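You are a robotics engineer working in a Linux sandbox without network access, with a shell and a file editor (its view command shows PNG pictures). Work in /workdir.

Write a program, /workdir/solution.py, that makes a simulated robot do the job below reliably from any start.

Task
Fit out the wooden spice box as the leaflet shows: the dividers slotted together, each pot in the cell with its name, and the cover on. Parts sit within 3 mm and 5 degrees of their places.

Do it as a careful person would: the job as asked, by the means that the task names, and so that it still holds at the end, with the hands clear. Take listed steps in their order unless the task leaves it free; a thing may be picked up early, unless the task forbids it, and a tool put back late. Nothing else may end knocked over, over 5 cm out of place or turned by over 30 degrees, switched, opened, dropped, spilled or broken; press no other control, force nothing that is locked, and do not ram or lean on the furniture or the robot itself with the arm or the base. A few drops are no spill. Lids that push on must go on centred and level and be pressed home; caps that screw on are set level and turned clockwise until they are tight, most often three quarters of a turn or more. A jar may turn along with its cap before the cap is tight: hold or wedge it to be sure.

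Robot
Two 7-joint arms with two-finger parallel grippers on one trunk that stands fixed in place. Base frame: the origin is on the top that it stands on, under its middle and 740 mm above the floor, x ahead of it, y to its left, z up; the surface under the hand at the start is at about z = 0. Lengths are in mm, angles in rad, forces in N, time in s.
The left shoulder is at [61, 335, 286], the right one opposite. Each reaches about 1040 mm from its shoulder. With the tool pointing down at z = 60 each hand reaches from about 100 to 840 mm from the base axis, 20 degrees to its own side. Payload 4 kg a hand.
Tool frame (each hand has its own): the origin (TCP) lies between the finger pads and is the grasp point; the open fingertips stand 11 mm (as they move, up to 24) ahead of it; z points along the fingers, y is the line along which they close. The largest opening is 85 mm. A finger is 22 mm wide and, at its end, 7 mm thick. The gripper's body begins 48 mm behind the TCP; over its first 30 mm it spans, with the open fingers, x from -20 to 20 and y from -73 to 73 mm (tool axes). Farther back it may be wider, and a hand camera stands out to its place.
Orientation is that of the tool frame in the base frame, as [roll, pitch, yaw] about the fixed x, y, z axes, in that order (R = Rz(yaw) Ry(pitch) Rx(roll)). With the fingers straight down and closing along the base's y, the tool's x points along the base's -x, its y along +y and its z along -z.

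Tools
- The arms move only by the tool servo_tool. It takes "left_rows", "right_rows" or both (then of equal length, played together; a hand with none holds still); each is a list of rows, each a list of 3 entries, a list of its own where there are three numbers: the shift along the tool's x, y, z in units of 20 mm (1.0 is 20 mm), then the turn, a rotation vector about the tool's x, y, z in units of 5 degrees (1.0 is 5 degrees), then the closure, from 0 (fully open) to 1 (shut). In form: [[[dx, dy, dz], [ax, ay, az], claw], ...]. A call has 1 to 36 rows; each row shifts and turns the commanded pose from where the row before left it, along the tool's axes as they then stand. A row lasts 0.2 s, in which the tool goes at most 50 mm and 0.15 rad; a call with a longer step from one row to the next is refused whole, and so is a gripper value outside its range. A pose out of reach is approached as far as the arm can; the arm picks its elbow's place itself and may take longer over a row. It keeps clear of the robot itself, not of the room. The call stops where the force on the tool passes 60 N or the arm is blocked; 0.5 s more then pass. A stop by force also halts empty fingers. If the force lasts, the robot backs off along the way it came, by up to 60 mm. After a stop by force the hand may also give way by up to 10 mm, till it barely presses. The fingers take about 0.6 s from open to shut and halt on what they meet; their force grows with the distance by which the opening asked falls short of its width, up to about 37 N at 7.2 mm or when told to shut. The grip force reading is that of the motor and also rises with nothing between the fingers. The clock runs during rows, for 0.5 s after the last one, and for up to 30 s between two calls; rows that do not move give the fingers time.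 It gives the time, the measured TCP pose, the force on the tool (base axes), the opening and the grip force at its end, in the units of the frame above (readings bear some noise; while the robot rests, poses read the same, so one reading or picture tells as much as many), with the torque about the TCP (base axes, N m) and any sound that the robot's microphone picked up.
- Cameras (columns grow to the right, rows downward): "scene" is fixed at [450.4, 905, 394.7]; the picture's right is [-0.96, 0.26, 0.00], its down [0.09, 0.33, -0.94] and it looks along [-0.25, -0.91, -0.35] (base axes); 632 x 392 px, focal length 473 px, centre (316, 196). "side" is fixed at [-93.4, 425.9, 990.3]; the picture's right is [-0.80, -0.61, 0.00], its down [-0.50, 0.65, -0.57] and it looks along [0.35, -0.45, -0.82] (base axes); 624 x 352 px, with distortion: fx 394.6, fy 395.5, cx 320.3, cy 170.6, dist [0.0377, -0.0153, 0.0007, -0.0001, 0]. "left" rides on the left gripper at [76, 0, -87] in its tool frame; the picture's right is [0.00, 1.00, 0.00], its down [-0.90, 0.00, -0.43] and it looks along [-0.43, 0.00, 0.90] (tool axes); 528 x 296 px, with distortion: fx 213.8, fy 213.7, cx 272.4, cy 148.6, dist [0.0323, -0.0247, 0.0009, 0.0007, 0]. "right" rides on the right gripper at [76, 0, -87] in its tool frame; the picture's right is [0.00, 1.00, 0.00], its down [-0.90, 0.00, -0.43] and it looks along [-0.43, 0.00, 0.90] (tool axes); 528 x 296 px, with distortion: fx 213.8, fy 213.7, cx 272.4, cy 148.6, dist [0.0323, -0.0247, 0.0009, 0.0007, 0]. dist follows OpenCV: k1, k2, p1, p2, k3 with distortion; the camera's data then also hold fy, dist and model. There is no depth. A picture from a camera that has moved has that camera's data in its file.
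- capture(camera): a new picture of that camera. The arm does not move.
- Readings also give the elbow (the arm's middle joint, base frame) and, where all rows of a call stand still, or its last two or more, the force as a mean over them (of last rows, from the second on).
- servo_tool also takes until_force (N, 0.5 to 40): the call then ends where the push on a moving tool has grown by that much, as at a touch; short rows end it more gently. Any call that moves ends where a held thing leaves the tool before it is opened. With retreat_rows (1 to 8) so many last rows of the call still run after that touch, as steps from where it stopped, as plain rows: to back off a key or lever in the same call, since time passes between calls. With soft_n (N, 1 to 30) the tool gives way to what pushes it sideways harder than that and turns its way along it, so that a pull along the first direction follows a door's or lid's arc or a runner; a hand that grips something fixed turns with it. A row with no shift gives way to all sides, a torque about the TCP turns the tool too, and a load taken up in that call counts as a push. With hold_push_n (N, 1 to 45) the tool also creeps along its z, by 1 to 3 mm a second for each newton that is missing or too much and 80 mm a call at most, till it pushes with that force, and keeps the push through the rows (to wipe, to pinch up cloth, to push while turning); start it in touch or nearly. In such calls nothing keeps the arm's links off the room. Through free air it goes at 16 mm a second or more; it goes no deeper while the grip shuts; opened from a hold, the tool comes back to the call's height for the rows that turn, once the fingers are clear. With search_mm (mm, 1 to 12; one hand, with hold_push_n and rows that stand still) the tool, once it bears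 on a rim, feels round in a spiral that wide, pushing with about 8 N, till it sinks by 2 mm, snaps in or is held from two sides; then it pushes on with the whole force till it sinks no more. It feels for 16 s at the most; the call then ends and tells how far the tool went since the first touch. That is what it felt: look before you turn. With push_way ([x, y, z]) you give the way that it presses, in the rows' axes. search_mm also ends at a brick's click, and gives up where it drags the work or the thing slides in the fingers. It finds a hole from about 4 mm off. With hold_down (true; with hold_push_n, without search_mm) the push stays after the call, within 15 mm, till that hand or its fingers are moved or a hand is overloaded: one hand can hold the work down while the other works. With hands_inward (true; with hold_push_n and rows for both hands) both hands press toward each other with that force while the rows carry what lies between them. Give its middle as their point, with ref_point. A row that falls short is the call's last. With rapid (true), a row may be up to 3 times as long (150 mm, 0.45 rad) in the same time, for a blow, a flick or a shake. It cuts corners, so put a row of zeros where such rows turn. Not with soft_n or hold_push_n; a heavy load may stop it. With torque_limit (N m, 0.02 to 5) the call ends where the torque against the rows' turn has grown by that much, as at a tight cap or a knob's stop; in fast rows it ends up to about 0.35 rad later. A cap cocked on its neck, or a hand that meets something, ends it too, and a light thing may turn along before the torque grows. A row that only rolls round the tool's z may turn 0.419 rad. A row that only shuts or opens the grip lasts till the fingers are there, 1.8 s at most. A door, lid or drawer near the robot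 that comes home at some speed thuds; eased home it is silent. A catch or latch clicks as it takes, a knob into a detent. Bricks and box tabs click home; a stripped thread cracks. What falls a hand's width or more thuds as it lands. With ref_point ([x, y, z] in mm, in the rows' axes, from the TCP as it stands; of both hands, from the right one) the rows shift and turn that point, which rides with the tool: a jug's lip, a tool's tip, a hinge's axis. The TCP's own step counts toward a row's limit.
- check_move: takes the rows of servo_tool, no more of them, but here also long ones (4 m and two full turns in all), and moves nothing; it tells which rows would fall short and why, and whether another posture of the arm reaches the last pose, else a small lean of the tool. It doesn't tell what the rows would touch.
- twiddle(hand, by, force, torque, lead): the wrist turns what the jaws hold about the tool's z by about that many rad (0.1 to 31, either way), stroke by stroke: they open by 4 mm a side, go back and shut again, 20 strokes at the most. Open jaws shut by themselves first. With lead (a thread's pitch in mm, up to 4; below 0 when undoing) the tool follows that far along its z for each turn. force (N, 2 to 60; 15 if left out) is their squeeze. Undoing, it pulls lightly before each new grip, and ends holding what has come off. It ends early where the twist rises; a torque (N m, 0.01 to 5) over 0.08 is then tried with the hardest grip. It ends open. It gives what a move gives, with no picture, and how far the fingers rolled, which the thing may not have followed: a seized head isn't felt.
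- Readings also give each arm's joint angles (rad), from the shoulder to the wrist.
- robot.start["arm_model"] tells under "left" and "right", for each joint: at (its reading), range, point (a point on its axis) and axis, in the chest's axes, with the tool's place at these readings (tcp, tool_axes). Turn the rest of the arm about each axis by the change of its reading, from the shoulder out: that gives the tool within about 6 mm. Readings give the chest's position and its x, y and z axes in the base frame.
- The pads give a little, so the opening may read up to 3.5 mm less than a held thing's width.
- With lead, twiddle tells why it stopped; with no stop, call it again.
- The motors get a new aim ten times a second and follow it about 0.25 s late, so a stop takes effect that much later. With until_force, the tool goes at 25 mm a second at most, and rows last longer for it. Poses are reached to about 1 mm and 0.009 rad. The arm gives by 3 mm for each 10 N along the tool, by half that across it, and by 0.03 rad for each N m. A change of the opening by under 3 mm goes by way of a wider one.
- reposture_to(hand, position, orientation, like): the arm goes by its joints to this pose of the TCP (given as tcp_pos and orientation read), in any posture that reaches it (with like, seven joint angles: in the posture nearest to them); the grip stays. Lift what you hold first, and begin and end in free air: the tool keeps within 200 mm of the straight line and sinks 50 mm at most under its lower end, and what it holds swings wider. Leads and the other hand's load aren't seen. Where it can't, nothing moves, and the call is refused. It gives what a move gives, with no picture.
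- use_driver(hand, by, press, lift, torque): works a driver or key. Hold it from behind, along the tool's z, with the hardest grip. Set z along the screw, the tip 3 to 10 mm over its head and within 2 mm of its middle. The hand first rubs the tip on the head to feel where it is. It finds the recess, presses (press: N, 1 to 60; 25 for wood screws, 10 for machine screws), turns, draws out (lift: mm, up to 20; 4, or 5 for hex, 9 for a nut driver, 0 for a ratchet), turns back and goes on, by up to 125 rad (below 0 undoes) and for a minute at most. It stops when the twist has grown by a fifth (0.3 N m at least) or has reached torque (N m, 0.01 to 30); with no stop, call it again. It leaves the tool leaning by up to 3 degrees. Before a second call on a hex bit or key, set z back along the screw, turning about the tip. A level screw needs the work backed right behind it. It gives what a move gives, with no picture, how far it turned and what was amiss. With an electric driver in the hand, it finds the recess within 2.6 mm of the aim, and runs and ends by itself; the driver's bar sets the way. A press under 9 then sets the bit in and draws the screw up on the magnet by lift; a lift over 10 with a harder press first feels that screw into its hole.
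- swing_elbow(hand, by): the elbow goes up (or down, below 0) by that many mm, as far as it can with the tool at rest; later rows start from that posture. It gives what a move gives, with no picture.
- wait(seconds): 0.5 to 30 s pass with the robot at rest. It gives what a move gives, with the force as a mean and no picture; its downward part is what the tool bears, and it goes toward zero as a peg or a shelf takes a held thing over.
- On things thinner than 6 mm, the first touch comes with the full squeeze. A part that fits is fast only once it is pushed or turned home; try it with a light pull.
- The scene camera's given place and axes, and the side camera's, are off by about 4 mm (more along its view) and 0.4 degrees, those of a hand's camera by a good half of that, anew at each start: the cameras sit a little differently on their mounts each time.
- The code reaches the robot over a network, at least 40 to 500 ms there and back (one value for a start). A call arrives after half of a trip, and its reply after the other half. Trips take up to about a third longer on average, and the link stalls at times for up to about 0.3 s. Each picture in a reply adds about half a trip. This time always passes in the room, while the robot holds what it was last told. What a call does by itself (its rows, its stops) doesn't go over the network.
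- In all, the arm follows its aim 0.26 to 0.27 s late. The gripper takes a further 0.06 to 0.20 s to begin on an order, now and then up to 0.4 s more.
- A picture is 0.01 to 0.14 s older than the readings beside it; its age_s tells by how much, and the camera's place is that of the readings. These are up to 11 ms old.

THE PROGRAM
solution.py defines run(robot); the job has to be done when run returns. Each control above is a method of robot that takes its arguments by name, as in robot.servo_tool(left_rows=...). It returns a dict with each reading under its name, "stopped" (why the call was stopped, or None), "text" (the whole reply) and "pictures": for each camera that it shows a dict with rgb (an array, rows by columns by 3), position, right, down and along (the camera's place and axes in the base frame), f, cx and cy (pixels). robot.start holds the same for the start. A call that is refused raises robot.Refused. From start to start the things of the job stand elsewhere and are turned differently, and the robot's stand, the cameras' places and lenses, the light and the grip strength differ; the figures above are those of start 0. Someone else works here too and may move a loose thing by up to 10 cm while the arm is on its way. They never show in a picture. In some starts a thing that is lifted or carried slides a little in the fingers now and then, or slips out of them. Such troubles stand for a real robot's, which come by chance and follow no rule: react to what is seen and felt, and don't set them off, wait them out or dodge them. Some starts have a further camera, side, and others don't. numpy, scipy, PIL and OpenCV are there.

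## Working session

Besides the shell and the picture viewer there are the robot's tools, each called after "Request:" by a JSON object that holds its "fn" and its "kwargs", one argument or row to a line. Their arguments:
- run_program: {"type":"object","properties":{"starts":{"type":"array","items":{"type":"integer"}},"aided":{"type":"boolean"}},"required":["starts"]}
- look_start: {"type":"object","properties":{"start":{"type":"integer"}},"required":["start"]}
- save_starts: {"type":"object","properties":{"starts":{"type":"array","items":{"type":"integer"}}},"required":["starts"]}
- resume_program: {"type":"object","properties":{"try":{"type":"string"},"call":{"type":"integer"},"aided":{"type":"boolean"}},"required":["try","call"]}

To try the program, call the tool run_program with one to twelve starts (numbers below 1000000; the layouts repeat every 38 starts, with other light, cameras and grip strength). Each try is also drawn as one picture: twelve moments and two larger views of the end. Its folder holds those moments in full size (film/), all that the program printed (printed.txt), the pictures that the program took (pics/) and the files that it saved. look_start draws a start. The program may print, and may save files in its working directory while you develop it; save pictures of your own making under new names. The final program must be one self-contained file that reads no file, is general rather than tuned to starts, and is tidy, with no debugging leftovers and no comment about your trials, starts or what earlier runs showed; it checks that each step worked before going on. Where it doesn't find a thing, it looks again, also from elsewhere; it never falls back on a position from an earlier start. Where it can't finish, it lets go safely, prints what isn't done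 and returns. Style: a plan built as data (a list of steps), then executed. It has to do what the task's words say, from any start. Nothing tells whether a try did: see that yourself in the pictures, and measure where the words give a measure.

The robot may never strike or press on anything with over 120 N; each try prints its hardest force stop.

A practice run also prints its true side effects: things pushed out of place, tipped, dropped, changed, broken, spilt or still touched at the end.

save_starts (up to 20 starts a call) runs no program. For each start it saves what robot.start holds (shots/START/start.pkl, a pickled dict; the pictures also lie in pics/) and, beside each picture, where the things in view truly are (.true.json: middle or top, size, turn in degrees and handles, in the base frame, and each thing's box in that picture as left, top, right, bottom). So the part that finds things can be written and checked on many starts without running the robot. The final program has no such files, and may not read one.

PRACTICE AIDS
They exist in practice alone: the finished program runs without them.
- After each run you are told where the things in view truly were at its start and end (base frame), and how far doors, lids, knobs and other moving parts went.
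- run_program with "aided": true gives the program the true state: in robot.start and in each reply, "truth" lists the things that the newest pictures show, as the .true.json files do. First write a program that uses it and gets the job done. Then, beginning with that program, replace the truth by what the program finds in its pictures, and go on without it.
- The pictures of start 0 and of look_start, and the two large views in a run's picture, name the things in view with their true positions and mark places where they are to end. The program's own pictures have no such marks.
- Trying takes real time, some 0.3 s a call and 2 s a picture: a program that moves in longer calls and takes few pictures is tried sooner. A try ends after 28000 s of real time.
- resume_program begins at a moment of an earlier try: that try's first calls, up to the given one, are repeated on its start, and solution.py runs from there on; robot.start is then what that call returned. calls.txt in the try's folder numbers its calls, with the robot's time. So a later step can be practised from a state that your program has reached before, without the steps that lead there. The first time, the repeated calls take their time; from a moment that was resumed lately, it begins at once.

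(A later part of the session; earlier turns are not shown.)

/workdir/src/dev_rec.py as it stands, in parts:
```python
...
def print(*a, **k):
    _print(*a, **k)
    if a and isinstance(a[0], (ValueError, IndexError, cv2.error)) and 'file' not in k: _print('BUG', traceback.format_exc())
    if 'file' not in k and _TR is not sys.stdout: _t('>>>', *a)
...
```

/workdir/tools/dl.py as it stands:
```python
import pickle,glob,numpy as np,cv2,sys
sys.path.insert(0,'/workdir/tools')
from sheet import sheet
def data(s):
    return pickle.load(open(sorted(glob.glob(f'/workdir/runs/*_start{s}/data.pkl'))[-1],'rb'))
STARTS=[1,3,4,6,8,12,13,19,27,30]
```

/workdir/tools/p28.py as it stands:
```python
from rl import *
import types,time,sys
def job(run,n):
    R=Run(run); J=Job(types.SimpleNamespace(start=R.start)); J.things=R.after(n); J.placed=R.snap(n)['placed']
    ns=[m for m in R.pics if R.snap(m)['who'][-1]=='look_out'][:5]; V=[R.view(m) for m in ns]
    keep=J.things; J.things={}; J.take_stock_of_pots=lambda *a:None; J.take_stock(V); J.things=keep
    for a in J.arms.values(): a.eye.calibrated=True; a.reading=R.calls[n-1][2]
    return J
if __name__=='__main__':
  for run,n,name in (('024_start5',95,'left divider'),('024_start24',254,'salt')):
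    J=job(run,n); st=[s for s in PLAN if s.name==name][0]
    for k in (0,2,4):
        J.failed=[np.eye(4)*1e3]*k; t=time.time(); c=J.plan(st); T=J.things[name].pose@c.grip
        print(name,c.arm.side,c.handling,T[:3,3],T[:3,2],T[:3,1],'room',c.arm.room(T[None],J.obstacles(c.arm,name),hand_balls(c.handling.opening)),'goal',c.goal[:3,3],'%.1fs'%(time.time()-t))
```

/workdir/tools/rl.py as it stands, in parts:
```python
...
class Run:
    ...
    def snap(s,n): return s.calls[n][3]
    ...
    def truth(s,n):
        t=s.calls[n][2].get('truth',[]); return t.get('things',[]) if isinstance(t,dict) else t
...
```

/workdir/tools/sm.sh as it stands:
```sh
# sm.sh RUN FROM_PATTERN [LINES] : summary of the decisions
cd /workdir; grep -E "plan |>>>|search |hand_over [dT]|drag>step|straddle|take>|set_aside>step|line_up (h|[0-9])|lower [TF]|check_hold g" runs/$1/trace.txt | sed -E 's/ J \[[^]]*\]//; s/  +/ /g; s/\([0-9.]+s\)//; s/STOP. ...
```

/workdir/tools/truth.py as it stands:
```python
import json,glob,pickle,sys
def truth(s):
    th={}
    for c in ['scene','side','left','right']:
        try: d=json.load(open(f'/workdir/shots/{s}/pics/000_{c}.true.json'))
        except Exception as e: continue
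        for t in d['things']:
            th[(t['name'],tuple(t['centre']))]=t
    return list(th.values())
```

```bash
cd /workdir && W=170 bash tools/sm.sh 027_start1 "TEST DROP" 90; cat tools/pv.py; sed -n 1,60p tools/lib.py
```

```text
>>> TEST DROP long divider
>>> the long divider is not between the fingers
 search long divider at [314.4 -61.3] True [326.8 -42.3 38.2 74.4 90. ] 
 plan long divider left open 34 least 0 tool [ 304.7 -121.4 46.7] lean 5 
#75 170s install>pick_up>straddle l[12] [ 304.4 -125.2 35.1] gap 34.1 
#76 171s pick_up>take>set_opening l[1] [ 304.5 -125.3 35.4] gap 25.5 
 check_hold grip [-84.2 0.1 -11.4 -89.1 -15. -16. ] 
 ! hand_over Trouble the right hand didn't get the long divider
>>> the right hand didn't get the long divider
 check_hold grip [-86.3 0.5 -8. -88.9 -16.2 -17.4] 
#99 235s recover>set_aside>step l[12] [ 302.1 -128.9 52.6] gap 24.6 
#100 239s recover>set_aside>step l[20] [ 303. -127.7 35.6] gap 24.6 STOP
 plan long divider left open 34 least 0 tool [335.8 -9.9 75.2] lean 5 
#110 259s install>pick_up>straddle l[12] [336. -10.8 61.6] gap 34.4 
#111 260s pick_up>take>set_opening l[1] [336. -10.8 61.9] gap 25.6 
 check_hold grip [ 30.8 0.1 34. -89. -15.4 -15. ] 
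 ! hand_over Trouble the right hand didn't get the long divider
>>> the right hand didn't get the long divider
 check_hold grip [ 32.8 0.2 35.1 -88.9 -16.1 -15.7] 
#131 316s recover>set_aside>step l[12] [478. 570.3 72.3] gap 25.2 
#132 321s recover>set_aside>step l[20] [478.8 569.9 44.1] gap 24.3 
 search long divider at [509.8 587.5] True [511. 585.7 2.5 34.3 90. ] 
 plan long divider left open 30 least 0 tool [582. 634.2 30.3] lean 0 
#148 358s install>pick_up>straddle l[12] [579.9 633.5 23.5] gap 30.7 STOP
#149 359s pick_up>take>set_opening l[1] [580.1 633.2 23.8] gap 25.6 
 check_hold grip [-84. 0.2 22.1 0.2 127.4 127.1] 
#160 384s hand_over>take>set_opening r[1] [418.5 -15.6 181.9] gap 3.9 
 hand_over done 
 check_hold grip [-18.5 -0. 20.3 -0.1 0. 0.1] 
 check_hold grip [-18.3 -0. 20.1 -0.1 0.1 -0. ] 
 line_up height 32.7 err [ 0. -0.4 32.7 0.1 -0.2 0.1] 
 lower True 
>>> Done: install the long divider
 plan left divider left open 15 least 0 tool [463.9 334.1 45.2] lean 0 
 plan left divider left open 15 least 0 tool [462.4 333.3 45.2] lean 0 
#190 461s pick_up>take>set_opening l[1] [463.3 332.2 45.2] gap 4.2 
>>> TEST DROP left divider
>>> the left divider is not between the fingers
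 search left divider at [364. 7.7] True [380.8 90.8 38.8 104. 90. ] 
 plan left divider left open 34 least 0 tool [394. 38.1 51.3] lean 0 
#208 500s install>pick_up>straddle l[12] [394.6 39.7 38.1] gap 33.9 
#209 501s pick_up>take>set_opening l[1] [394.9 39.6 38.4] gap 25.4 
 check_hold grip [-52.8 -0. -1.4 -88.6 -16.1 -16.5] 
#222 532s hand_over>take>set_opening r[1] [416.5 108.8 186.2] gap 4.2 
 hand_over done 
 check_hold grip [-16.5 0. 19.6 0.5 -0. 180. ] 
 check_hold grip [-16.4 0.1 19.7 0.2 -0. 179.9] 
 check_hold grip [-16.5 0.2 19.6 0. -0.1 179.8] 
 check_hold grip [-16.5 0.2 19.6 0.1 -0.1 179.8] 
 check_hold grip [-16.4 0.2 19.6 0.2 -0.1 179.8] 
 line_up height 33.0 err [-0.3 -0.2 33. 0.2 -0.1 0. ] 
 lower False 
 check_hold grip [-16.4 0.2 19.5 -0.2 -0.1 179.8] 
 line_up height 32.2 err [ 0.5 0.2 32.2 0.2 0.1 0. ] 
 lower False 
 check_hold grip [-16.3 0.3 19.6 -0.1 -0.1 179.8] 
 line_up height 30.7 err [-0.4 0.2 30.7 0.2 0. 0.1] 
 lower False 
 check_hold grip [-16.3 0.3 19.2 -1.8 -0.1 179.8] 
 check_hold grip [-16.4 0.3 19. -2.3 -0.2 179.8] 
 line_up height 33.1 err [-0.4 0.3 33.1 -0.1 -0.1 0. ] 
 lower False 
 check_hold grip [-16.3 0.3 18.9 -2.5 -0.2 179.8] 
 line_up height 33.2 err [ 0.6 0.1 33.2 -0.1 0.1 -0.2] 
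 lower False 
 check_hold grip [-16.4 0.4 18.9 -2.9 -0.2 179.7] 
 check_hold grip [-16.3 0.4 18.9 -3. -0.2 179.7] 
 check_hold grip [-16.3 0.4 18.9 -2.9 -0.2 179.7] 
 line_up height 32.9 err [-0.3 -0.4 32.9 0.2 -0.1 0.1] 
 lower False 
 check_hold grip [-16.2 0.4 18.7 -3.1 -0.2 179.7] 
 check_hold grip [-16.3 0.4 18.8 -3.1 -0.2 179.7] 
 line_up height 33.3 err [ 0. -0. 33.3 0.1 -0.3 0.2] 
 lower False 
 check_hold grip [-16.1 0.5 18.7 -2.8 -0.2 179.6] 
 check_hold grip [-16.2 0.5 18.5 -3.1 -0.2 179.6] 
 check_hold grip [-16.2 0.6 18.4 -3.2 -0.2 179.6] 
 check_hold grip [-16.2 0.6 18.5 -3.2 -0.2 179.5] 
 line_up height 32.8 err [-0.1 0.5 32.8 0.1 -0.2 0.3] 
 lower False 
 check_hold grip [-16.2 0.6 18.5 -3.2 -0.2 179.6] 
 check_hold grip [-16.2 0.6 18.6 -3.4 -0.2 179.6] 
 check_hold grip [-16.2 0.6 18.5 -3.6 -0.2 179.6] 
 line_up height 33.4 err [ 0.1 -0. 33.4 0. 0. 0.3] 
 lower False 
>>> the left divider doesn't go in
 check_hold grip [-15.6 1.1 14.7 -15.8 -0.2 178.4] 
#347 734s recover>set_aside>step r[12] [ 618.1 -665.4 45. ] gap 4.2 
#348 738s recover>set_aside>step r[20] [ 618.1 -666.3 31.9] gap 4.2 STOP
 plan left divider right open 15 least 0 tool [ 622.2 -669.6 35.2] lean 0 
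# pv.py RUN NAME N... : pictures with the thing's fitted edges (as estimated after that picture)
from rl import *
import sys
r=Run(sys.argv[1]); name=sys.argv[2]; ims=[]
for n in map(int,sys.argv[3:]):
    v=r.view(n); T=r.after(n)
    if name=='-': im=show(v,1.1)
    else:
        if r.snap(n)['held']==name: T=dict(T); T[name]=Thing(T[name].kind,v.tool@(r.snap(min([m for m in r.pics if m>n]))['grip']))
        im=overlay(v,[T[name]],[t for k,t in T.items() if k!=name],k=2,pad=int(os.environ.get('PAD',40)))
    im=im.copy(); cv2.putText(im,str(n),(4,16),0,.6,(0,255,255),2); ims.append(im)
mosaic(ims,int(os.environ.get('C',3)))
import sys; sys.path.insert(0,'/workdir/tools')
from dl import *
import glob as _g
for _f in sorted(_g.glob('/workdir/src/[a-z]_*.py')): exec(compile(open(_f).read(),_f,'exec'))
np.set_printoptions(precision=2,suppress=True,linewidth=200)
def views(s):
    d=data(s); E={'left':Eye(),'right':Eye()}; out=[]
    for l in d['log']:
        v=View(l['pic'],E[l['side']],l['pose'],l['gap']); v.tag=l['tag']; v.side=l['side']; v.raw=l['pic']['rgb']; out.append(v)
    return out,d['truth']
def tpose(t): return flat(t['centre'][0],t['centre'][1],t['foot_top_z'][0],t['yaw']*DEG)
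def show(v,k=1.0): return np.clip(v.rgb[...,::-1]*k,0,255).astype(np.uint8)
def pixel_rays(v,step=1):
    h,w=v.free.shape; uv=grid(np.arange(0,h,step),np.arange(0,w,step))[:,::-1].astype(np.float64)
    K=np.array([[v.focal[0],0,v.centre[0]],[0,v.focal[1],v.centre[1]],[0,0,1]])
    xy=cv2.undistortPoints(uv[:,None],K,np.array(v.lens,float))[:,0]
    return np.c_[xy,np.ones(len(xy))]@v.camera[:3,:3].T
KIND={'wooden spice box':'box','glazed cover':'cover','long divider':'long','short divider':'short',**{n+' pot':n for n in CELLS}}
def true_things(T):
    out=[]
    for t in T:
        if t['name'] in KIND:
            k=KIND[t['name']]; P=tpose(t)
            if k in('long','short'): P=P@shift(z=13)
            if k=='cover': P[2,3]=t['centre'][2]-29.5
            th=Thing(k,P); th.t=t; out.append(th)
    return out
def overlay(v,things,others=(),k=3,reach=2.5,crop=True,pad=12):
    im=cv2.resize(show(v,1.2),None,fx=k,fy=k,interpolation=cv2.INTER_CUBIC); allp=[]
    for th in things:
        P,A,m,w=find_edges(v,th,[o for o in list(others)+list(things) if o is not th],reach)
        if not len(P): continue
        uv=(v.project(P)[0]+.5)*k-.5; q=(v.project(P+m[:,None]*A/(A*A).sum(1)[:,None])[0]+.5)*k-.5; allp.append(uv)
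        for a,b,ww,mm in zip(uv,q,w,m):
            c=(255,0,0) if ww<=.06 else (0,255,0) if abs(mm)<1 else (0,0,255)
            cv2.circle(im,tuple((a*16).astype(int)),14,c,-1,cv2.LINE_AA,4)
            if ww>.06: cv2.line(im,tuple((a*16).astype(int)),tuple((b*16).astype(int)),c,1,cv2.LINE_AA,4)
    if crop and allp:
        a=np.vstack(allp); lo=np.maximum(a.min(0)-pad*k,0).astype(int); hi=(a.max(0)+pad*k).astype(int); im=im[lo[1]:hi[1],lo[0]:hi[0]]
    return im
def pv(P): return np.r_[P[:3,3],yaw_of(P)/DEG,tilt_of(P)/DEG]
def calibrated(s):
    vs,T=views(s); th=true_things(T); box=[t for t in th if t.kind=='box'][0]
    bv=[v for v in vs if v.tag=='box']; e=bv[0].eye
    fit(box,bv,calibrate=e,reaches=(8,6,4,2.5)); fit(box,bv+[v for v in vs if v.side=='right' and v.tag!='box'],[t for t in th if t is not box],calibrate=e,reaches=(3,2,2))
    return vs,T,th,box
def cached(s):
    vs,T=views(s); vs[0].eye.correction=pickle.load(open('/workdir/tmp/cal.pkl','rb'))[s]; return vs,T,true_things(T)
def xviews(pat,eye):
    out=[]
    for f in sorted(glob.glob(pat)):
        d=pickle.load(open(f,'rb')); side,p=list(d['pictures'].items())[0]
        C=np.eye(4); C[:3,:3]=Rotation.from_matrix(np.array([p['right'],p['down'],p['along']]).T).as_matrix(); C[:3,3]=p['position']
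        M=shift(75.7,.2,-87.1)@turn(y=-25.45*DEG)@turn(z=90*DEG)
        v=View(p,eye,C@inverse(M),85); v.raw=p['rgb']; out.append(v)
    return out
def regress(pairs,minn=25):
    """pairs: (thing, view, others). Offsets of straight edges grouped by symmetry."""
    R={}
    for t,v,oth in pairs:
```

```bash
cd /workdir && grep -n "PIC" runs/027_start1/trace.txt | awk -F'[#: ]' '$3>190 && $3<235' | cut -c1-100; cd tools; python3 -c "
from rl import *
r=Run('027_start1'); print([ (n,r.snap(n)['who']) for n in r.pics if 190<n<230])
for t in r.truth(206): 
    if 'divider' in t['name']: print({k:t[k] for k in t if k in('name','centre','yaw','tilt')})
"
```

```text
309:#197 476s PIC left seek>search>look_at
311:#199 479s PIC left seek>search>look_at
313:#201 483s PIC left seek>search>look_at
317:#203 490s PIC left try_step>install>hover
323:#205 493s PIC left try_step>install>pick_up
326:#207 496s PIC left try_step>install>pick_up
335:#215 520s PIC left install>hand_over>glance
336:#216 520s PIC right hand_over>check_hold>side_view
349:#226 548s PIC right approach>approach>glance
354:#228 554s PIC left approach>check_hold>side_view
359:#231 560s PIC right set_in>line_up>glance
361:#232 560s PIC left line_up>check_hold>side_view
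365:#234 562s PIC right set_in>line_up>glance
[(197, ['seek', 'search', 'look_at']), (199, ['seek', 'search', 'look_at']), (201, ['seek', 'search', 'look_at']), (203, ['try_step', 'install', 'hover']), (205, ['try_step', 'install', 'pick_up']), (207, ['try_step', 'install', 'pick_up']), (215, ['install', 'hand_over', 'glance']), (216, ['hand_over', 'check_hold', 'side_view']), (226, ['approach', 'approach', 'glance']), (228, ['approach', 'check_hold', 'side_view'])]
{'name': 'long divider', 'centre': [307.0, -129.0, 21.0], 'yaw': 38.0, 'tilt': 0}
{'name': 'short divider', 'centre': [367.0, 350.0, 25.0], 'yaw': -90.0, 'tilt': 0}
{'name': 'short divider', 'centre': [380.0, 91.0, 37.0], 'yaw': -76.0, 'tilt': 75}
{'name': 'divider board', 'centre': [415.0, 230.0, 11.0], 'yaw': -90.0, 'tilt': 0}
```

```bash
cd /workdir/tools && PAD=25 python3 pv.py 027_start1 "left divider" 197 199 201 203 205 207 215 216 228
```

```text
(no output)
```

View /workdir/tmp/o.png

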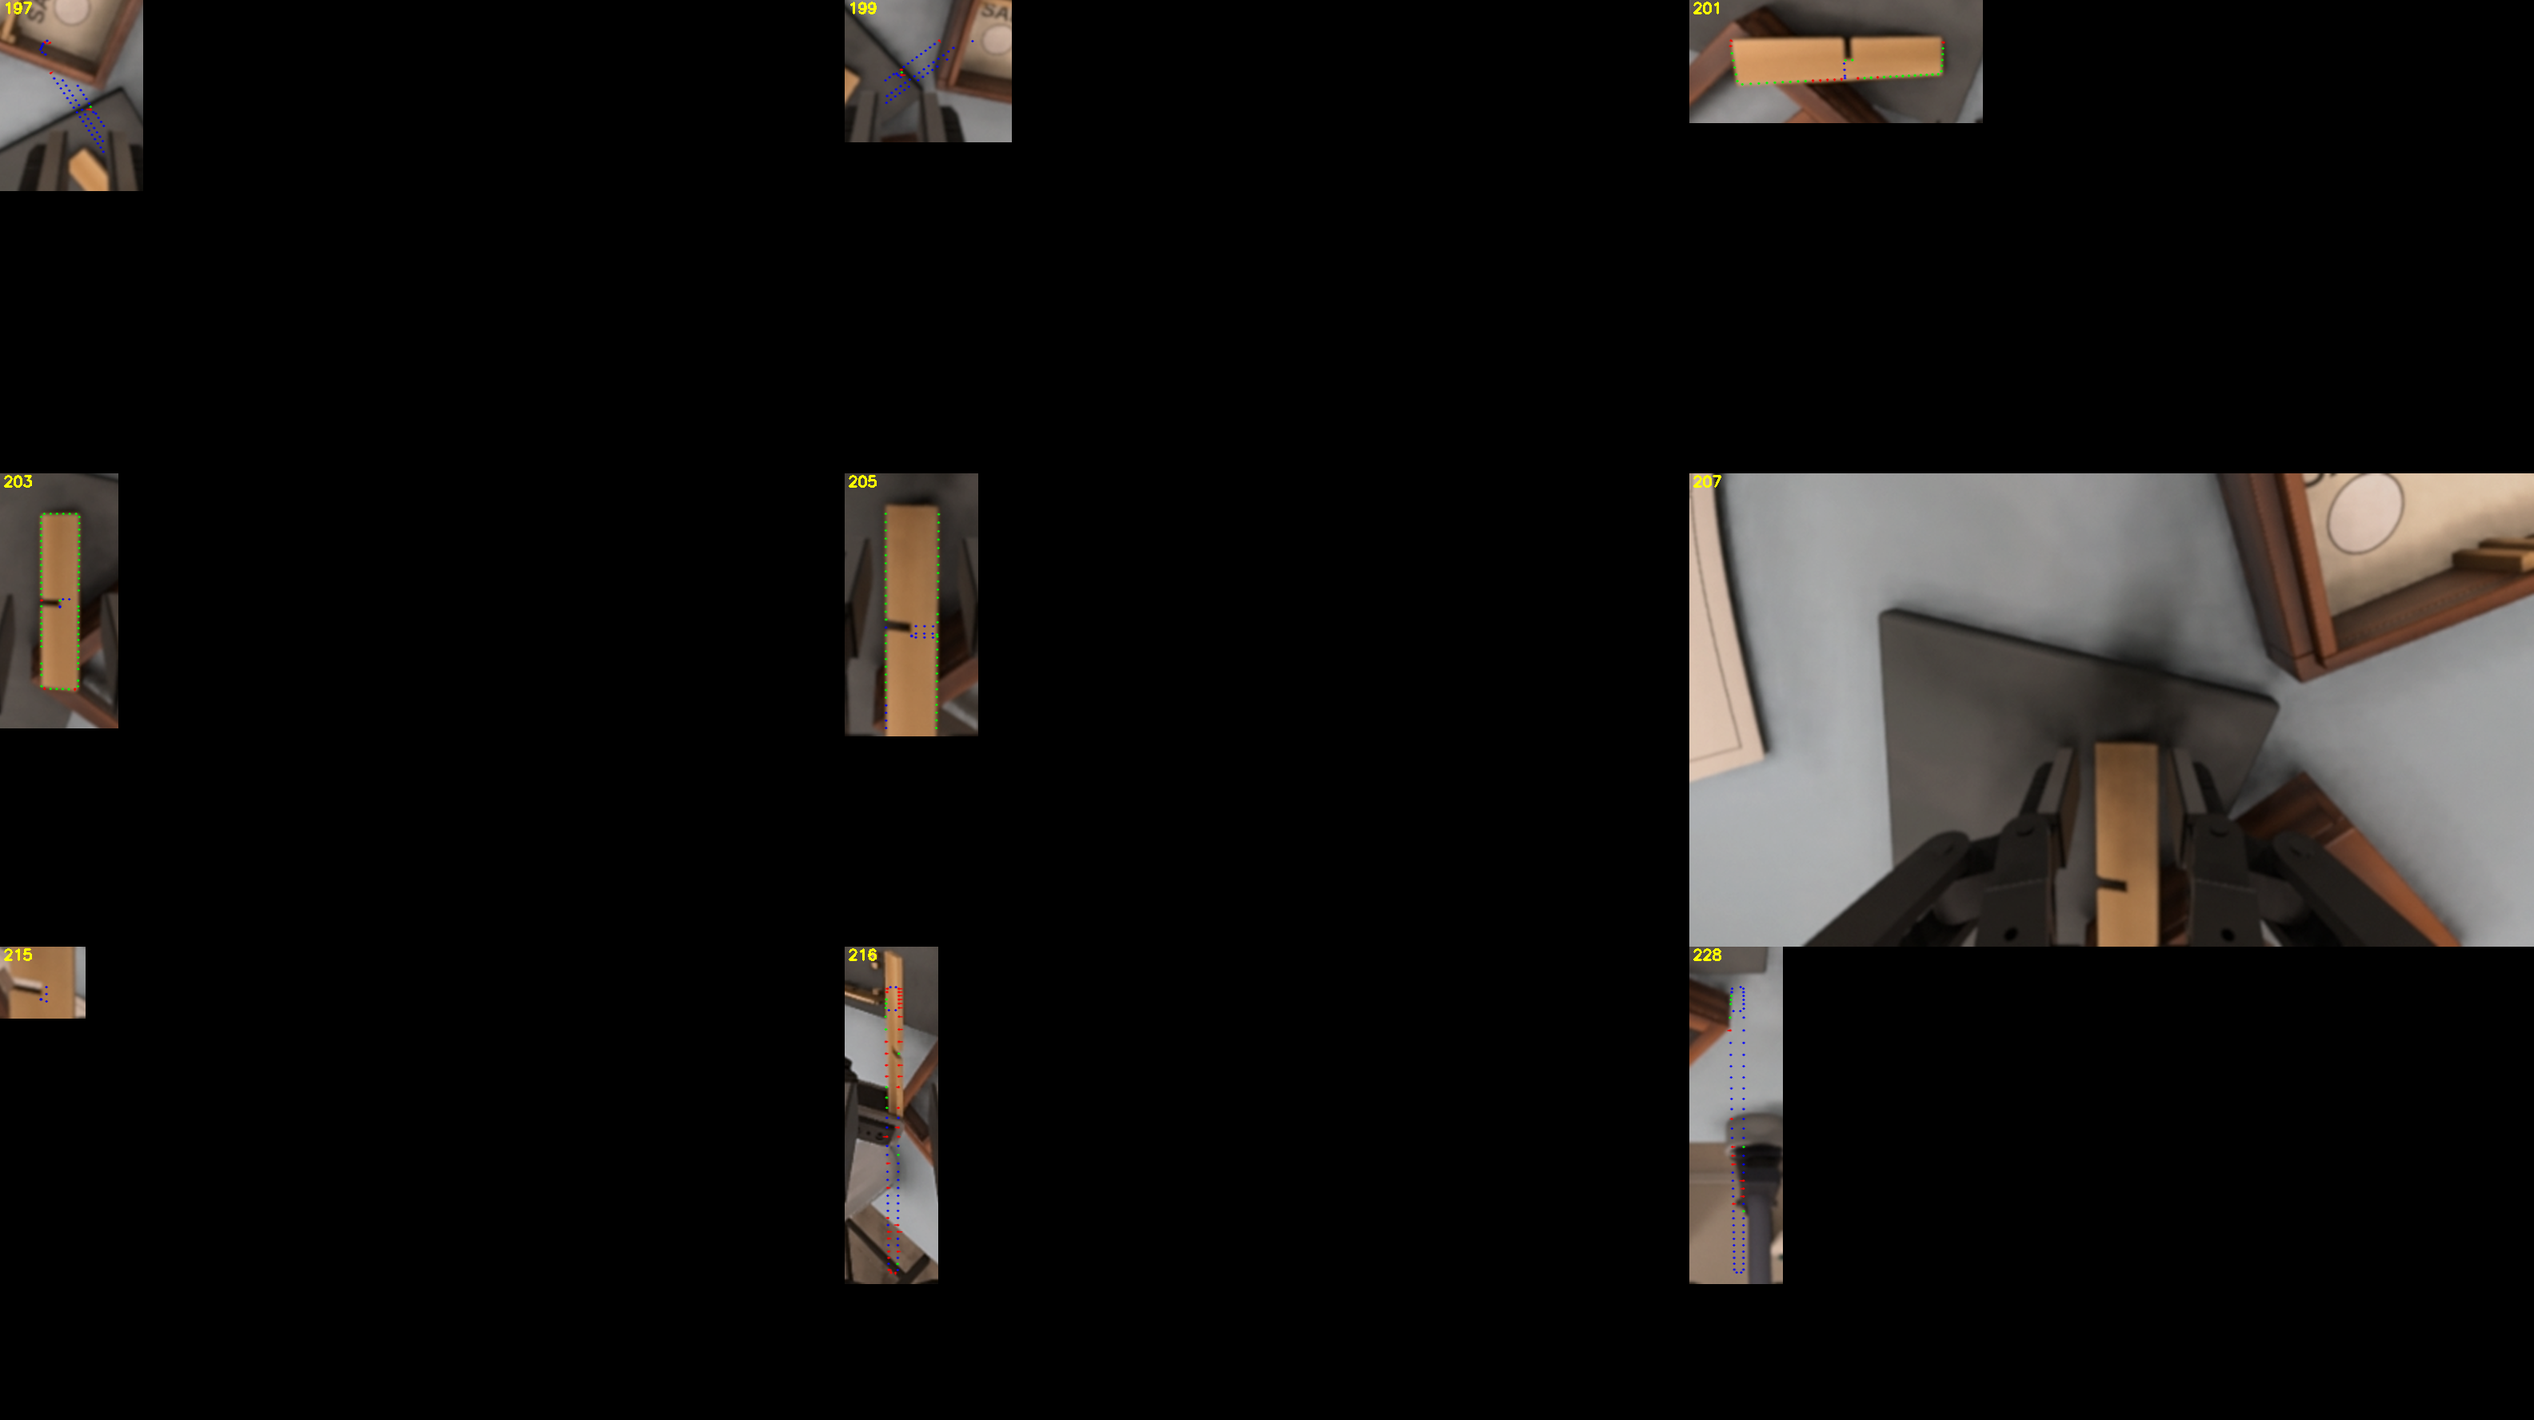

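```bash
cd /workdir && sed -E 's/ J \[[^]]*\]//; s/  +/ /g' runs/027_start1/trace.txt | sed -n '/^#68 /,/^#93 /p' | cut -c1-170; cd tools; python3 -c "
from rl import *
r=Run('027_start1')
for n in (66,74,78,84,86):
  for t in r.truth(n): 
    if 'long' in t['name']: print(n,{k:t[k] for k in t if k in('centre','yaw','tilt')})
"; sed -i 's/^def mosaic(ims,cols=2,path=\(.*\)):/def mosaic(ims,cols=2,path=\1):\n    ims=[cv2.resize(i,None,fx=min(1,500\/max(i.shape[:2])),fy=min(1,500\/max(i.shape[:2])),interpolation=cv2.INTER_AREA) if os.environ.get("FIT") else i for i in ims]/' rl.py
```

```text
#68 158s PIC left try_step>install>hover
 refine long divider 0.90 [327.1 -42.3 38.2 74.6 90. ] (0.0s)
 refine long divider 0.84 [326.3 -44.7 38.2 74.6 90. ] (0.0s)
 refine long divider 0.84 [326.3 -44.7 38.2 74.6 90. ] (0.0s)
 locate long divider [327.1 -42.3 38.2 74.6 90. ] (0.3s)
#69 161s install>pick_up>slide l[5] [ 305.6 -119.8 74.9] F [-0.1 0.3 1.1] gap 34.1 
#70 161s PIC left try_step>install>pick_up
 refine long divider 0.89 [326.6 -42.3 38.2 74.4 90. ] (0.0s)
#71 164s install>pick_up>feel l[9] [ 304.5 -121.6 46.1] F [ 0.3 -0.9 -0.3] gap 34.1 
#72 164s PIC left try_step>install>pick_up
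 refine long divider 0.61 [325.5 -44.9 38.2 74.7 90. ] (0.0s)
#73 166s install>pick_up>feel l[2] [ 304.5 -124.4 46.4] F [ 0.5 0.9 -0.4] gap 34.1 
#74 166s PIC left try_step>install>pick_up
 refine long divider 0.62 [325.3 -45.2 38.2 74.9 90. ] (0.0s)
#75 170s install>pick_up>straddle l[12] [ 304.4 -125.2 35.1] F [-0.6 -0.7 -0.1] gap 34.1 
#76 171s pick_up>take>set_opening l[1] [ 304.5 -125.3 35.4] F [-0.7 -1. -0.8] gap 25.5 
#77 173s install>pick_up>step l[5] [ 304.3 -125.7 65.1] F [ 0.3 0.6 -0.5] gap 25.5 
#78 181s go>travel>go l[34] [314.7 60.4 164.8] F [ 0.4 0. -0.3] gap 25.5 
#79 185s go>travel>go l[14] [320.1 133.6 183.1] F [-0.3 -0.1 0.6] gap 25.5 
#80 188s go>travel>go l[0] [320.1 133.7 183. ] F [-0.3 -0.1 0.2] gap 25.5 
#81 190s travel>go>straighten r[0] [ 351.6 -525.7 429.3] F [ 0.9 -0.6 0.2] gap 85.2 
#82 195s hand_over>travel>go r[16] [418.6 35.5 254.5] F [ 0.3 0.4 -0.1] gap 28.1 
#83 195s PIC left install>hand_over>glance
#84 195s PIC right hand_over>check_hold>side_view
 side_view [ 0.6 0.4 -1.2 0.1 0. 0. ] (0.1s)
 check_hold grip [-84.2 0.1 -11.4 -89.1 -15. -16. ] (0.5s)
#85 198s install>hand_over>slide r[5] [420.7 86.1 205.1] F [-0.1 0.2 0.3] gap 28.1 
#86 200s install>hand_over>feel r[9] [421.1 107.5 185.9] F [ 0. -0.7 -0.4] gap 28.1 
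#87 202s install>hand_over>set_opening r[1] [421.6 106.2 185.2] F [-0.1 -2.5 -0.1] gap 8.6 
#88 203s install>hand_over>set_opening r[1] [421. 107.8 186.4] F [0.4 1. 0.1] gap 28.0 
#89 205s install>hand_over>slide r[6] [421.2 36.1 257.1] F [0.5 0.3 0.4] gap 28.0 
 ! hand_over Trouble the right hand didn't get the long divider
>>> the right hand didn't get the long divider
#90 206s carry_out>recover>step l[1] [319.9 133.6 183. ] F [-0.4 -0.3 -0.8] gap 25.5 
#91 209s carry_out>recover>step l[7] [319.9 133.6 182.9] F [-0.1 0.3 0.2] gap 25.5 
#92 213s park>travel>go r[16] [ 349.7 -525. 426.9] F [ 1.1 0.1 -0.2] gap 28.0 
#93 220s go>travel>go l[34] [305.8 -60. 135.5] F [ 1. 0. -0.7] gap 25.5 
66 {'centre': [327.0, -43.0, 37.0], 'yaw': 75.0, 'tilt': 108}
74 {'centre': [327.0, -43.0, 37.0], 'yaw': 75.0, 'tilt': 108}
78 {'centre': [320.0, -24.0, 155.0], 'yaw': -79.0, 'tilt': 76}
84 {'centre': [403.0, 119.0, 168.0], 'yaw': 0.0, 'tilt': 64}
86 {'centre': [403.0, 119.0, 168.0], 'yaw': 0.0, 'tilt': 64}
```

```bash
cd /workdir && W=170 bash tools/sm.sh 027_start8 "TEST DROP" 40; grep -A12 "survey" runs/027_start8/trace.txt | head -16; grep -n PIC runs/027_start8/trace.txt | sed -n '18,40p' | cut -c1-80; cat tools/p31.py
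```

```text
>>> TEST DROP long divider
>>> the long divider is not between the fingers
 search long divider at [ 329.6 -177.8] True [ 300.4 -107.6 48.6 118.8 90. ] 
 plan long divider right open 34 least 0 tool [259.1 -32.4 76.8] lean 0 
#72 151s install>pick_up>straddle r[12] [258.7 -31.3 70.2] gap 33.9 STOP
#73 153s pick_up>take>set_opening r[1] [258.9 -31.1 70.7] gap 26.0 
 check_hold grip [ -86.2 0.3 19.4 1.4 127.1 -127. ] 
#88 188s hand_over>take>set_opening l[1] [ 340.3 -119.7 346. ] gap 4.0 
 hand_over done 
 check_hold grip [-18.7 0.7 15.1 -0.1 -20. -0.7] 
 check_hold grip [-18.8 0.5 15.2 -0.1 -19.8 -0.6] 
 check_hold grip [-18.7 0.3 15.3 -0.1 -19.9 -0.6] 
 check_hold grip [-18.6 0.3 15.4 -0.1 -20.1 -0.6] 
 check_hold grip [-18.6 0.2 15.3 -0.1 -20. -0.5] 
 line_up height 33.0 err [-0.2 0. 33. -0.2 -0.2 -0. ] 
 lower True 
>>> Done: install the long divider
 plan left divider right open 15 least 0 tool [167.4 136. 45.2] lean 0 
 plan left divider right open 15 least 0 tool [168.8 133.5 45.2] lean 0 
#125 255s pick_up>take>set_opening r[1] [170.5 132.9 45.4] gap 4.1 
>>> TEST DROP left divider
>>> the left divider is not between the fingers
 search left divider at [245.1 -23.8] True [203.7 77.2 19.2 17. 90. ] 
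 plan left divider right open 34 least 0 tool [239.6 88.1 44.8] lean 3 
#144 289s install>pick_up>straddle r[12] [241.6 89.7 35.6] gap 33.8 STOP
#145 290s pick_up>take>set_opening r[1] [241.4 89.8 36.5] gap 25.9 
 check_hold grip [ -38.1 0.2 19.7 -2. -126.9 -126.5] 
#157 311s hand_over>take>set_opening l[1] [ 216.4 -119.8 264.2] gap 4.1 
 hand_over done 
 check_hold grip [-18.7 0. 19.1 -0.1 0.1 -0.5] 
 check_hold grip [-18.6 0.1 18.7 -0.1 0.1 -0.6] 
 check_hold grip [-18.6 0.2 18.1 -0.1 0.2 -0.7] 
 check_hold grip [-18.5 0.1 18.3 -0.1 0.3 -0.7] 
 line_up height 33.3 err [ 0.1 -0.1 33.3 -0.3 -0.1 -0.1] 
 lower True 
>>> Done: install the left divider
 plan right divider right open 15 least 0 tool [70. 93.4 45.2] lean 0 
 plan right divider right open 15 least 0 tool [75.1 93.5 45.2] lean 0 
#193 369s pick_up>take>set_opening r[1] [74.7 94.8 45.5] gap 3.8 
>>> TEST DROP right divider
#6 15s PIC left try_step>survey>look_out
#7 17s go>travel>go l[5] [299.5 169.3 439.4] F [ 0.5 -0.9  0.6] gap 84.9 J [ 0.6  0.1 -0.2  1.4  0.3  1.9  0.8]  
#8 17s PIC left try_step>survey>look_out
#9 20s park>travel>go l[14] [439.3 -47.8 698.6] F [ 0.2 -0.7 -0.4] gap 84.9 J [ 0.5 -0.  -0.2  1.1 -0.   1.   0. ]  
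#10 23s go>travel>go r[9] [ 350.  -222.8  430.7] F [-1.1  0.6  0. ] gap 85.4 J [-0.   0.  -0.4  1.5  0.   1.7 -1.9]  
#11 23s PIC right try_step>survey>look_out
#12 25s travel>go>straighten r[0] [ 350.1 -223.   430.9] F [ 0.4 -0.6  0.1] gap 85.4 J [-0.   0.  -0.4  1.5  0.   1.7 -1.9]  
#13 27s go>travel>go r[10] [ 347.4 -540.4  429.7] F [-0.3 -0.6 -0.4] gap 85.4 J [-0.3 -0.  -0.1  1.6  0.5  1.5 -1.4]  
#14 27s PIC right try_step>survey>look_out
#15 30s go>travel>go r[6] [ 351.6 -522.9  430. ] F [ 0.9  0.1 -0.4] gap 85.4 J [-0.5  0.1  0.1  1.4 -0.   1.7 -1. ]  
#16 30s PIC right try_step>survey>look_out
#17 37s go>travel>go r[11] [ 398.6 -262.4  132.3] F [-0.3  0.5 -0.6] gap 85.4 J [ 0.1  0.4 -0.1  2.1  0.1  0.7 -1.7]  
#18 37s PIC right calibrate>calibrate>look_at
    refine box 0.63 [ 399.4 -281.6   -0.7  -44.8    0.3] (0.1s)
    refine box 0.90 [ 399.1 -281.7   -0.4  -45.1    0.2] (0.1s)
    locate box [ 399.1 -281.7   -0.4  -45.1    0.2] (0.2s)
74:#42 82s PIC right try_step>install>pick_up
85:#50 94s PIC right seek>search>look_at
87:#52 97s PIC right seek>search>look_at
90:#55 103s PIC right seek>search>look_at
95:#58 118s PIC left calibrate>calibrate>look_at
100:#60 124s PIC left calibrate>calibrate>look_at
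105:#62 129s PIC left calibrate>calibrate>look_at
110:#64 132s PIC left calibrate>calibrate>look_at
117:#67 144s PIC right try_step>install>hover
123:#69 146s PIC right try_step>install>pick_up
126:#71 148s PIC right try_step>install>pick_up
137:#81 179s PIC right install>hand_over>glance
138:#82 179s PIC left hand_over>check_hold>side_view
151:#92 200s PIC left approach>approach>glance
156:#94 206s PIC right approach>check_hold>side_view
161:#97 212s PIC left set_in>line_up>glance
163:#98 212s PIC right line_up>check_hold>side_view
167:#100 213s PIC left set_in>line_up>glance
169:#101 213s PIC right line_up>check_hold>side_view
173:#103 215s PIC left set_in>line_up>glance
175:#104 215s PIC right line_up>check_hold>side_view
179:#106 217s PIC left set_in>line_up>glance
181:#107 217s PIC right line_up>check_hold>side_view
from p28 import *
J=job('027_start8',210); name='right divider'; a=J.arms['left']; st=[s for s in PLAN if s.name==name][0]
print(a.shoulder,a.upper,a.fore,a.hand, J.arms['right'].shoulder)
O=J.obstacles(a,name); print(len(O))
for lab,G in (('slot',np.concatenate([J.things['box'].pose@p@grips_of('short',EASY_LEANS) for p in st.places])),('edge',J.things[name].pose@edge_grips('short'))):
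    S=(G,G@shift(z=-100),shift(z=85)@G); ok=np.all([a.reaches(p,.12) for p in S],0)
    Rm=np.array([np.min([a.room(p,[o],hand_balls(20)) for p in S],0) for o in O])[:,ok]
    print(lab,ok.sum(),np.sort(Rm.min(0))[::-1][:8],Rm.argmin(0)[np.argsort(-Rm.min(0))[:8]], np.sort(Rm[:-4].min(0))[::-1][:4])
b=J.arms['right']; P=PARKED['right']; print(b.elbow(b.wrist(P)),b.wrist(P))
b=J.arms['left']; P=PARKED['left']; print(b.elbow(b.wrist(P)),b.wrist(P))
```

```bash
cd /workdir && W=170 bash tools/sm.sh 027_start8 "TEST DROP right" 40; grep -A12 "    survey" runs/027_start8/trace.txt | head -16; cd tools; python3 p31.py; cat dry.py
```

```text
>>> TEST DROP right divider
>>> the right divider is not between the fingers
 search right divider at [ 386.4 -266.4] True [ 352.2 -230.5 36.7 33.5 90. ] 
 plan right divider right open 34 least 0 tool [ 397.3 -200.7 68. ] lean 4 
#211 404s install>pick_up>straddle r[12] [ 398.7 -198.6 60.7] gap 34.0 STOP
#212 405s pick_up>take>set_opening r[1] [ 398.8 -197.9 61.6] gap 25.9 
 ! hand_over Trouble the right divider can't be handed over
>>> the right divider can't be handed over
 check_hold grip [ -57.5 -1.2 21.5 -0.2 126.6 -127.2] 
#222 427s recover>set_aside>step r[12] [ 504.1 -697.1 48.4] gap 25.9 
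#223 431s recover>set_aside>step r[20] [ 503.8 -697.4 24.9] gap 25.9 STOP
 plan right divider right open 34 least 0 tool [ 503. -695.7 30.8] lean 4 
 plan right divider right open 34 least 0 tool [ 499.1 -694.2 30.8] lean 4 
#233 448s install>pick_up>straddle r[12] [ 498.2 -692. 23.8] gap 34.2 STOP
#234 449s pick_up>take>set_opening r[1] [ 500.6 -691.4 28.3] gap 0.0 STOP
>>> the right divider is not between the fingers
 search right divider at [ 459.4 -655.3] True [ 459. -668. 2.1 129. 90. ] 
 plan right divider right open 34 least 0 tool [ 494.1 -711.4 30.1] lean 0 
#249 475s install>pick_up>straddle r[12] [ 494.8 -711.2 23.3] gap 34.0 STOP
#250 476s pick_up>take>set_opening r[1] [ 495.1 -711.2 24.1] gap 25.9 
 ! hand_over Trouble the right divider can't be handed over
>>> the right divider can't be handed over
 check_hold grip [-56.7 0.3 21.8 90.2 -0. -0.8] 
#259 492s recover>set_aside>step r[12] [ 449.2 -798.7 36.6] gap 25.9 
#260 495s recover>set_aside>step r[20] [ 449.2 -799.2 24.2] gap 25.9 STOP
 plan right divider right open 30 least 0 tool [ 448.6 -798.4 30.6] lean 1 
#270 511s install>pick_up>straddle r[12] [ 447.4 -797.3 23.6] gap 30.1 STOP
#271 513s pick_up>take>set_opening r[1] [ 447.6 -797.2 24. ] gap 26.0 
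 ! hand_over Trouble the right divider can't be handed over
>>> the right divider can't be handed over
 check_hold grip [-55.1 -0.4 21. 90.1 -0.8 0.9] 
#281 532s recover>set_aside>step r[12] [ 399.5 -701.1 39.9] gap 26.0 
#282 536s recover>set_aside>step r[20] [ 398.9 -701.7 24.2] gap 26.0 STOP
 plan right divider right open 30 least 0 tool [ 399.9 -702.4 29.9] lean 1 
#294 554s install>pick_up>straddle r[12] [ 400.5 -703.2 23.7] gap 29.8 STOP
#295 555s pick_up>take>set_opening r[1] [ 400.1 -704. 24. ] gap 26.2 
 ! hand_over Trouble the right divider can't be handed over
>>> the right divider can't be handed over
 check_hold grip [-56.1 0. 21.6 90. -0.4 -0.5] 
#305 573s recover>set_aside>step r[12] [ 330.9 -631.5 39.9] gap 26.2 
    survey 
        leaflet [482. -72.   0. -42.  30.]
        cover [250. -76.   7. 150.   0.]
        box [ 399.3 -280.1   -0.   -44.9    0. ]
        long divider [122.  112.   24.8 132.    0. ]
        left divider [154.  148.   24.8 138.    0. ]
        right divider [ 82.   80.   24.8 132.    0. ]
        turmeric [ 523.9 -244.8   -0.1  127.     0. ]
        chilli [ 705.9 -488.5   12.  -144.     0. ]
        cardamom [ 721.5 -295.3   -0.    62.     0. ]
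        salt [ 447.6 -464.1   -0.   -60.3    0. ]
        mustard [ 695.6 -632.6   -0.  -155.5    0. ]
        cumin [ 678.  -385.3   12.   -25.4    0. ] (16.0s)
[ 59.9 330.1 285.7] 420.81456723835026 314.4948012288915 309.50008077543373 [  59.9 -329.9  285.7]
25
slot 4 [ 6.57  6.57 -3.53 -3.53] [13 13 13 13] [ 6.57  6.57 -3.53 -3.53]
edge 78 [16.11 16.11 15.17 15.17 14.36 14.36 14.07 14.07] [12 12 12 12 12 12 12 12] [17.21 17.21 16.11 16.11]
[  90.24 -350.2   704.9 ] [ 350.  -524.   739.5]
[ 51.81 337.98 706.36] [250.47 144.53 854.75]
from lib import *
from truth import truth
import time,types,sys
class Fake:
    class Refused(Exception): pass
    def __init__(s,st):
        s.start=st; s.r=dict(st); s.job=None; s.rows=0; s.calls=0; s.pics=0; s.minroom=1e9
    def servo_tool(s,left_rows=None,right_rows=None,until_force=None,hold_push_n=None):
        side='left' if left_rows else 'right'; a=s.job.arms[side]; a.reading=s.r; P=a.pose; stop=None; rows=left_rows or right_rows
        assert len(rows)<=36; s.rows+=len(rows); s.calls+=1
        for d,w,c in rows:
            d=np.array(d)*20; w=np.array(w)*5*DEG; assert np.linalg.norm(d)<=50 and np.linalg.norm(w)<=.15,(d,w)
            P=P@twist(np.r_[d,w]); j=s.job
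            if until_force and j.held and (P[:3,:3]@d)[2]<0:
                t=j.things[j.held]; foot=carry(P@j.grip,[0,0,t.shape.low[2]]); foot[2]-=POT_RADIUS*np.sin(tilt_of(P@j.grip))*(t.kind in CELLS); inb=np.linalg.norm(foot[:2]-j.things['box'].pose[:2,3])<90
                if foot[2]<((SHOULDER_Z if t.kind=='cover' else FLOOR_Z) if inb else 0): stop='force'; break
        r=dict(s.r); r[side+'_tcp_pos']=P[:3,3]; r[side+'_orientation']=Rotation.from_matrix(P[:3,:3]).as_euler('xyz'); r['stopped']=stop
        r[side+'_elbow']=a.elbow(a.wrist(P)); r[side+'_finger_gap']=max(85*(1-c),(a.width or 4) if c==1 else 0); r[side+'_ft_force']=[0,0,0]; r[side+'_joint angles']=a.joints(P); s.r=r
        return r
    def reposture_to(s,hand,position,orientation,like):
        a=s.job.arms[hand]; r=dict(s.r); r[hand+'_tcp_pos']=position; r[hand+'_orientation']=orientation; s.r=a.reading=r; r[hand+'_elbow']=a.elbow(a.wrist(a.pose)); r[hand+'_joint angles']=like; return r
def _look(a): a.robot.pics+=1; return types.SimpleNamespace(tool=a.pose)
Arm.look=_look
class Dry(Job):
    def sits(s,step):
        t=s.things[step.name]; b=s.things['box']
        if t.kind in DIVIDER_HALF: s.look_again(t.middle,170)
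        if step.name in s.placed: s.look_at(t.middle,170)
        s.placed[step.name]=min(step.places,key=lambda p:np.abs(b.pose@p-t.pose)[:3,:3].sum()); t.pose=b.pose@s.placed[step.name]; return True
    def locate(s,n,v): pass
    def refine(s,*a,**k): return 1
    def check_hold(s,v):
        w=s.partner(s.arm); t=s.things[s.held]
        if t.kind in DIVIDER_HALF and w.at(PARKED[w.side]):
            s.post_watcher(); d=carry(w.pose,CAMERA_AT)-t.middle*[1,1,0]-[0,0,60]; s.log[-1]+='(%d,%.2f,%.2f)'%(np.linalg.norm(d),abs(unit(d)@t.pose[:3,1]),unit(d)[2])
    def calibrate(s,arm):
        if arm.eye.calibrated: return
        for h,sl,ro in ((200,.3,-1.5),(200,.75,0),(140,.35,0),(180,.3,1.5)): s.look_at(s.things['box'].middle,h,sl,ro,[arm])
        arm.eye.calibrated=True
    def take_stock(s,views):
        if s.things: return
        T=s.T; sh=iter(['left divider','right divider']); rng=s.rng
        L=[t for t in T if 'leaflet' in t['name']][0]; F=tpose(L)@shift(y=-96.5); s.things['leaflet']=Thing('leaflet',F@turn(x=-LEAFLET_LEAN))
        a=round((L['yaw']+90)/45)*45*DEG; w=np.array([np.cos(a),np.sin(a),0]); v=np.cross(w,[0,0,1]); s.fixed+=[wall(w,w@F[:3,3]+215),wall(v,v@F[:3,3]+float(os.environ.get('SW',790))),Thing('stand',F).distance]
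        for t in true_things(T):
            n={'long':'long divider'}.get(t.kind,t.kind) if t.kind!='short' else next(sh)
            if t.kind in CELLS and t.t['tilt']: t.pose=flat(*t.t['centre'],rng.uniform(0,6.3))@turn(y=t.t['tilt']*DEG)@shift(z=-POT_HEIGHT/2)@turn(z=rng.uniform(0,6.3))
            elif t.kind in CELLS: t.pose=t.pose@turn(z=rng.uniform(0,6.3))
            if t.kind in CELLS and not t.t['tilt'] and rng.uniform()<float(os.environ.get('INV',0)): t.pose=t.pose@shift(z=POT_HEIGHT)@DOWN
            if t.kind in CELLS and not t.t['tilt'] and rng.uniform()<float(os.environ.get('LAY',0)): t.pose=t.pose@shift(z=POT_RADIUS)@turn(y=90*DEG)@shift(z=-POT_HEIGHT/2)@turn(z=rng.uniform(0,6.3))
            s.things[n]=t
        C=Chart([],(450,-110),(540,790),4); P=np.dstack([C.places,np.zeros(C.places.shape[:2])]); ok=(P@v<v@F[:3,3]+780)&(P@w<w@F[:3,3]+200)&(P@w>w@F[:3,3]-630)
        for t in T:
            l=np.abs(carry(inverse(tpose(t)),P)); ok&=~((l[...,0]<t['size'][0]/2)&(l[...,1]<t['size'][1]/2))
        C.maps['table',0]=ok*1.; s.table=C; s.boards=[Thing(t['name'],tpose(t)) for t in T if 'board' in t['name']]
        for n in CELLS: s.look_at(s.things[n].middle)
    def try_step(s,step):
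        if s.table is None: s.survey()
        t=s.things.get(step.name)
        if os.environ.get('LIE') and t.kind in DIVIDER_HALF and not hasattr(t,'fell'):
            t.fell=1
            for _ in range(99):
                p=t.middle+s.rng.uniform(0,1)*(s.things['box'].middle-t.middle)+s.rng.normal(0,40,3); q=Thing(t.kind,flat(*p[:2],2,s.rng.uniform(0,6.3))@turn(x=s.rng.choice([-1,1])*np.pi/2))
                if min(so(q.corners.reshape(-1,3)).min() for so in s.solids(step.name)[1:])>12: break
            t.pose=q.pose
        return super().try_step(step)
    def seek(s,n):
        t=s.things[n]; print('   seek',n,pv(t.pose),[(k,int(so(t.corners.reshape(-1,3)).min())) for k,so in enumerate(s.solids(n)) if so(t.corners.reshape(-1,3)).min()<90])
    def hand_over(s,step):
        g=super().hand_over(step); s.log[-1]+='>%s@%s'%(s.arm.side[0],s.arm.pose[:3,3].round(-1).astype(int).tolist()); return g
    def drag(s,n,g,goal):
        s.log.append('DRAG%d'%np.linalg.norm((goal-s.things[n].pose)[:3,3])); super().drag(n,g,goal); s.lost.pop()
    def pick_up(s,name,grip):
        g=super().pick_up(name,grip); lean=np.degrees(np.arccos(-s.arm.pose[2,2]))
        s.log.append(name[:4]+':'+s.arm.side[0]+('/%d'%lean if lean>3 else '')); return g
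    def set_aside(s,g): s.log[-1]+='*'; super().set_aside(g)
import os
if os.environ.get('WHY'):
  _r=Arm.route
  def route(a,s,e,S):
    p=_r(a,s,e,S)
    if p is None:
        print('NOROUTE',a.side,s[:3,3],s[:3,2],'roll %.1f'%a.roll(s),'->',e[:3,3],e[:3,2],'roll %.1f'%a.roll(e))
        for rb in(0,1):
            P=np.array([s]+a.sweep(shift(z=max(0,150-s[2,3]))@s,shift(z=max(0,150-e[2,3]))@e,rb)[::2]+[e]); R=np.array([a.room(P,[x],a.balls) for x in S])
            print('   ',a.reaches(P)*1,R.min(0).astype(int),R.argmin(0))
    return p
  Arm.route=route
for n in map(int,sys.argv[1:]):
    R=Fake(pickle.load(open(f'/workdir/shots/{n%38}/start.pkl','rb'))); J=Dry(R); R.job=J; J.T=truth(n%38); J.rng=np.random.default_rng(n); J.log=[]; t0=time.time()
    J.rise(); ok=all(J.carry_out(st) for st in PLAN[:3 if os.environ.get('LIE') else 99]); J.stand_clear()
    print(n,'OK' if ok else 'FAIL',' '.join(J.log),'| %ds %d calls %d pics cpu %.0f'%(R.rows*.2+R.calls*.8,R.calls,R.pics,time.time()-t0),flush=True)
```

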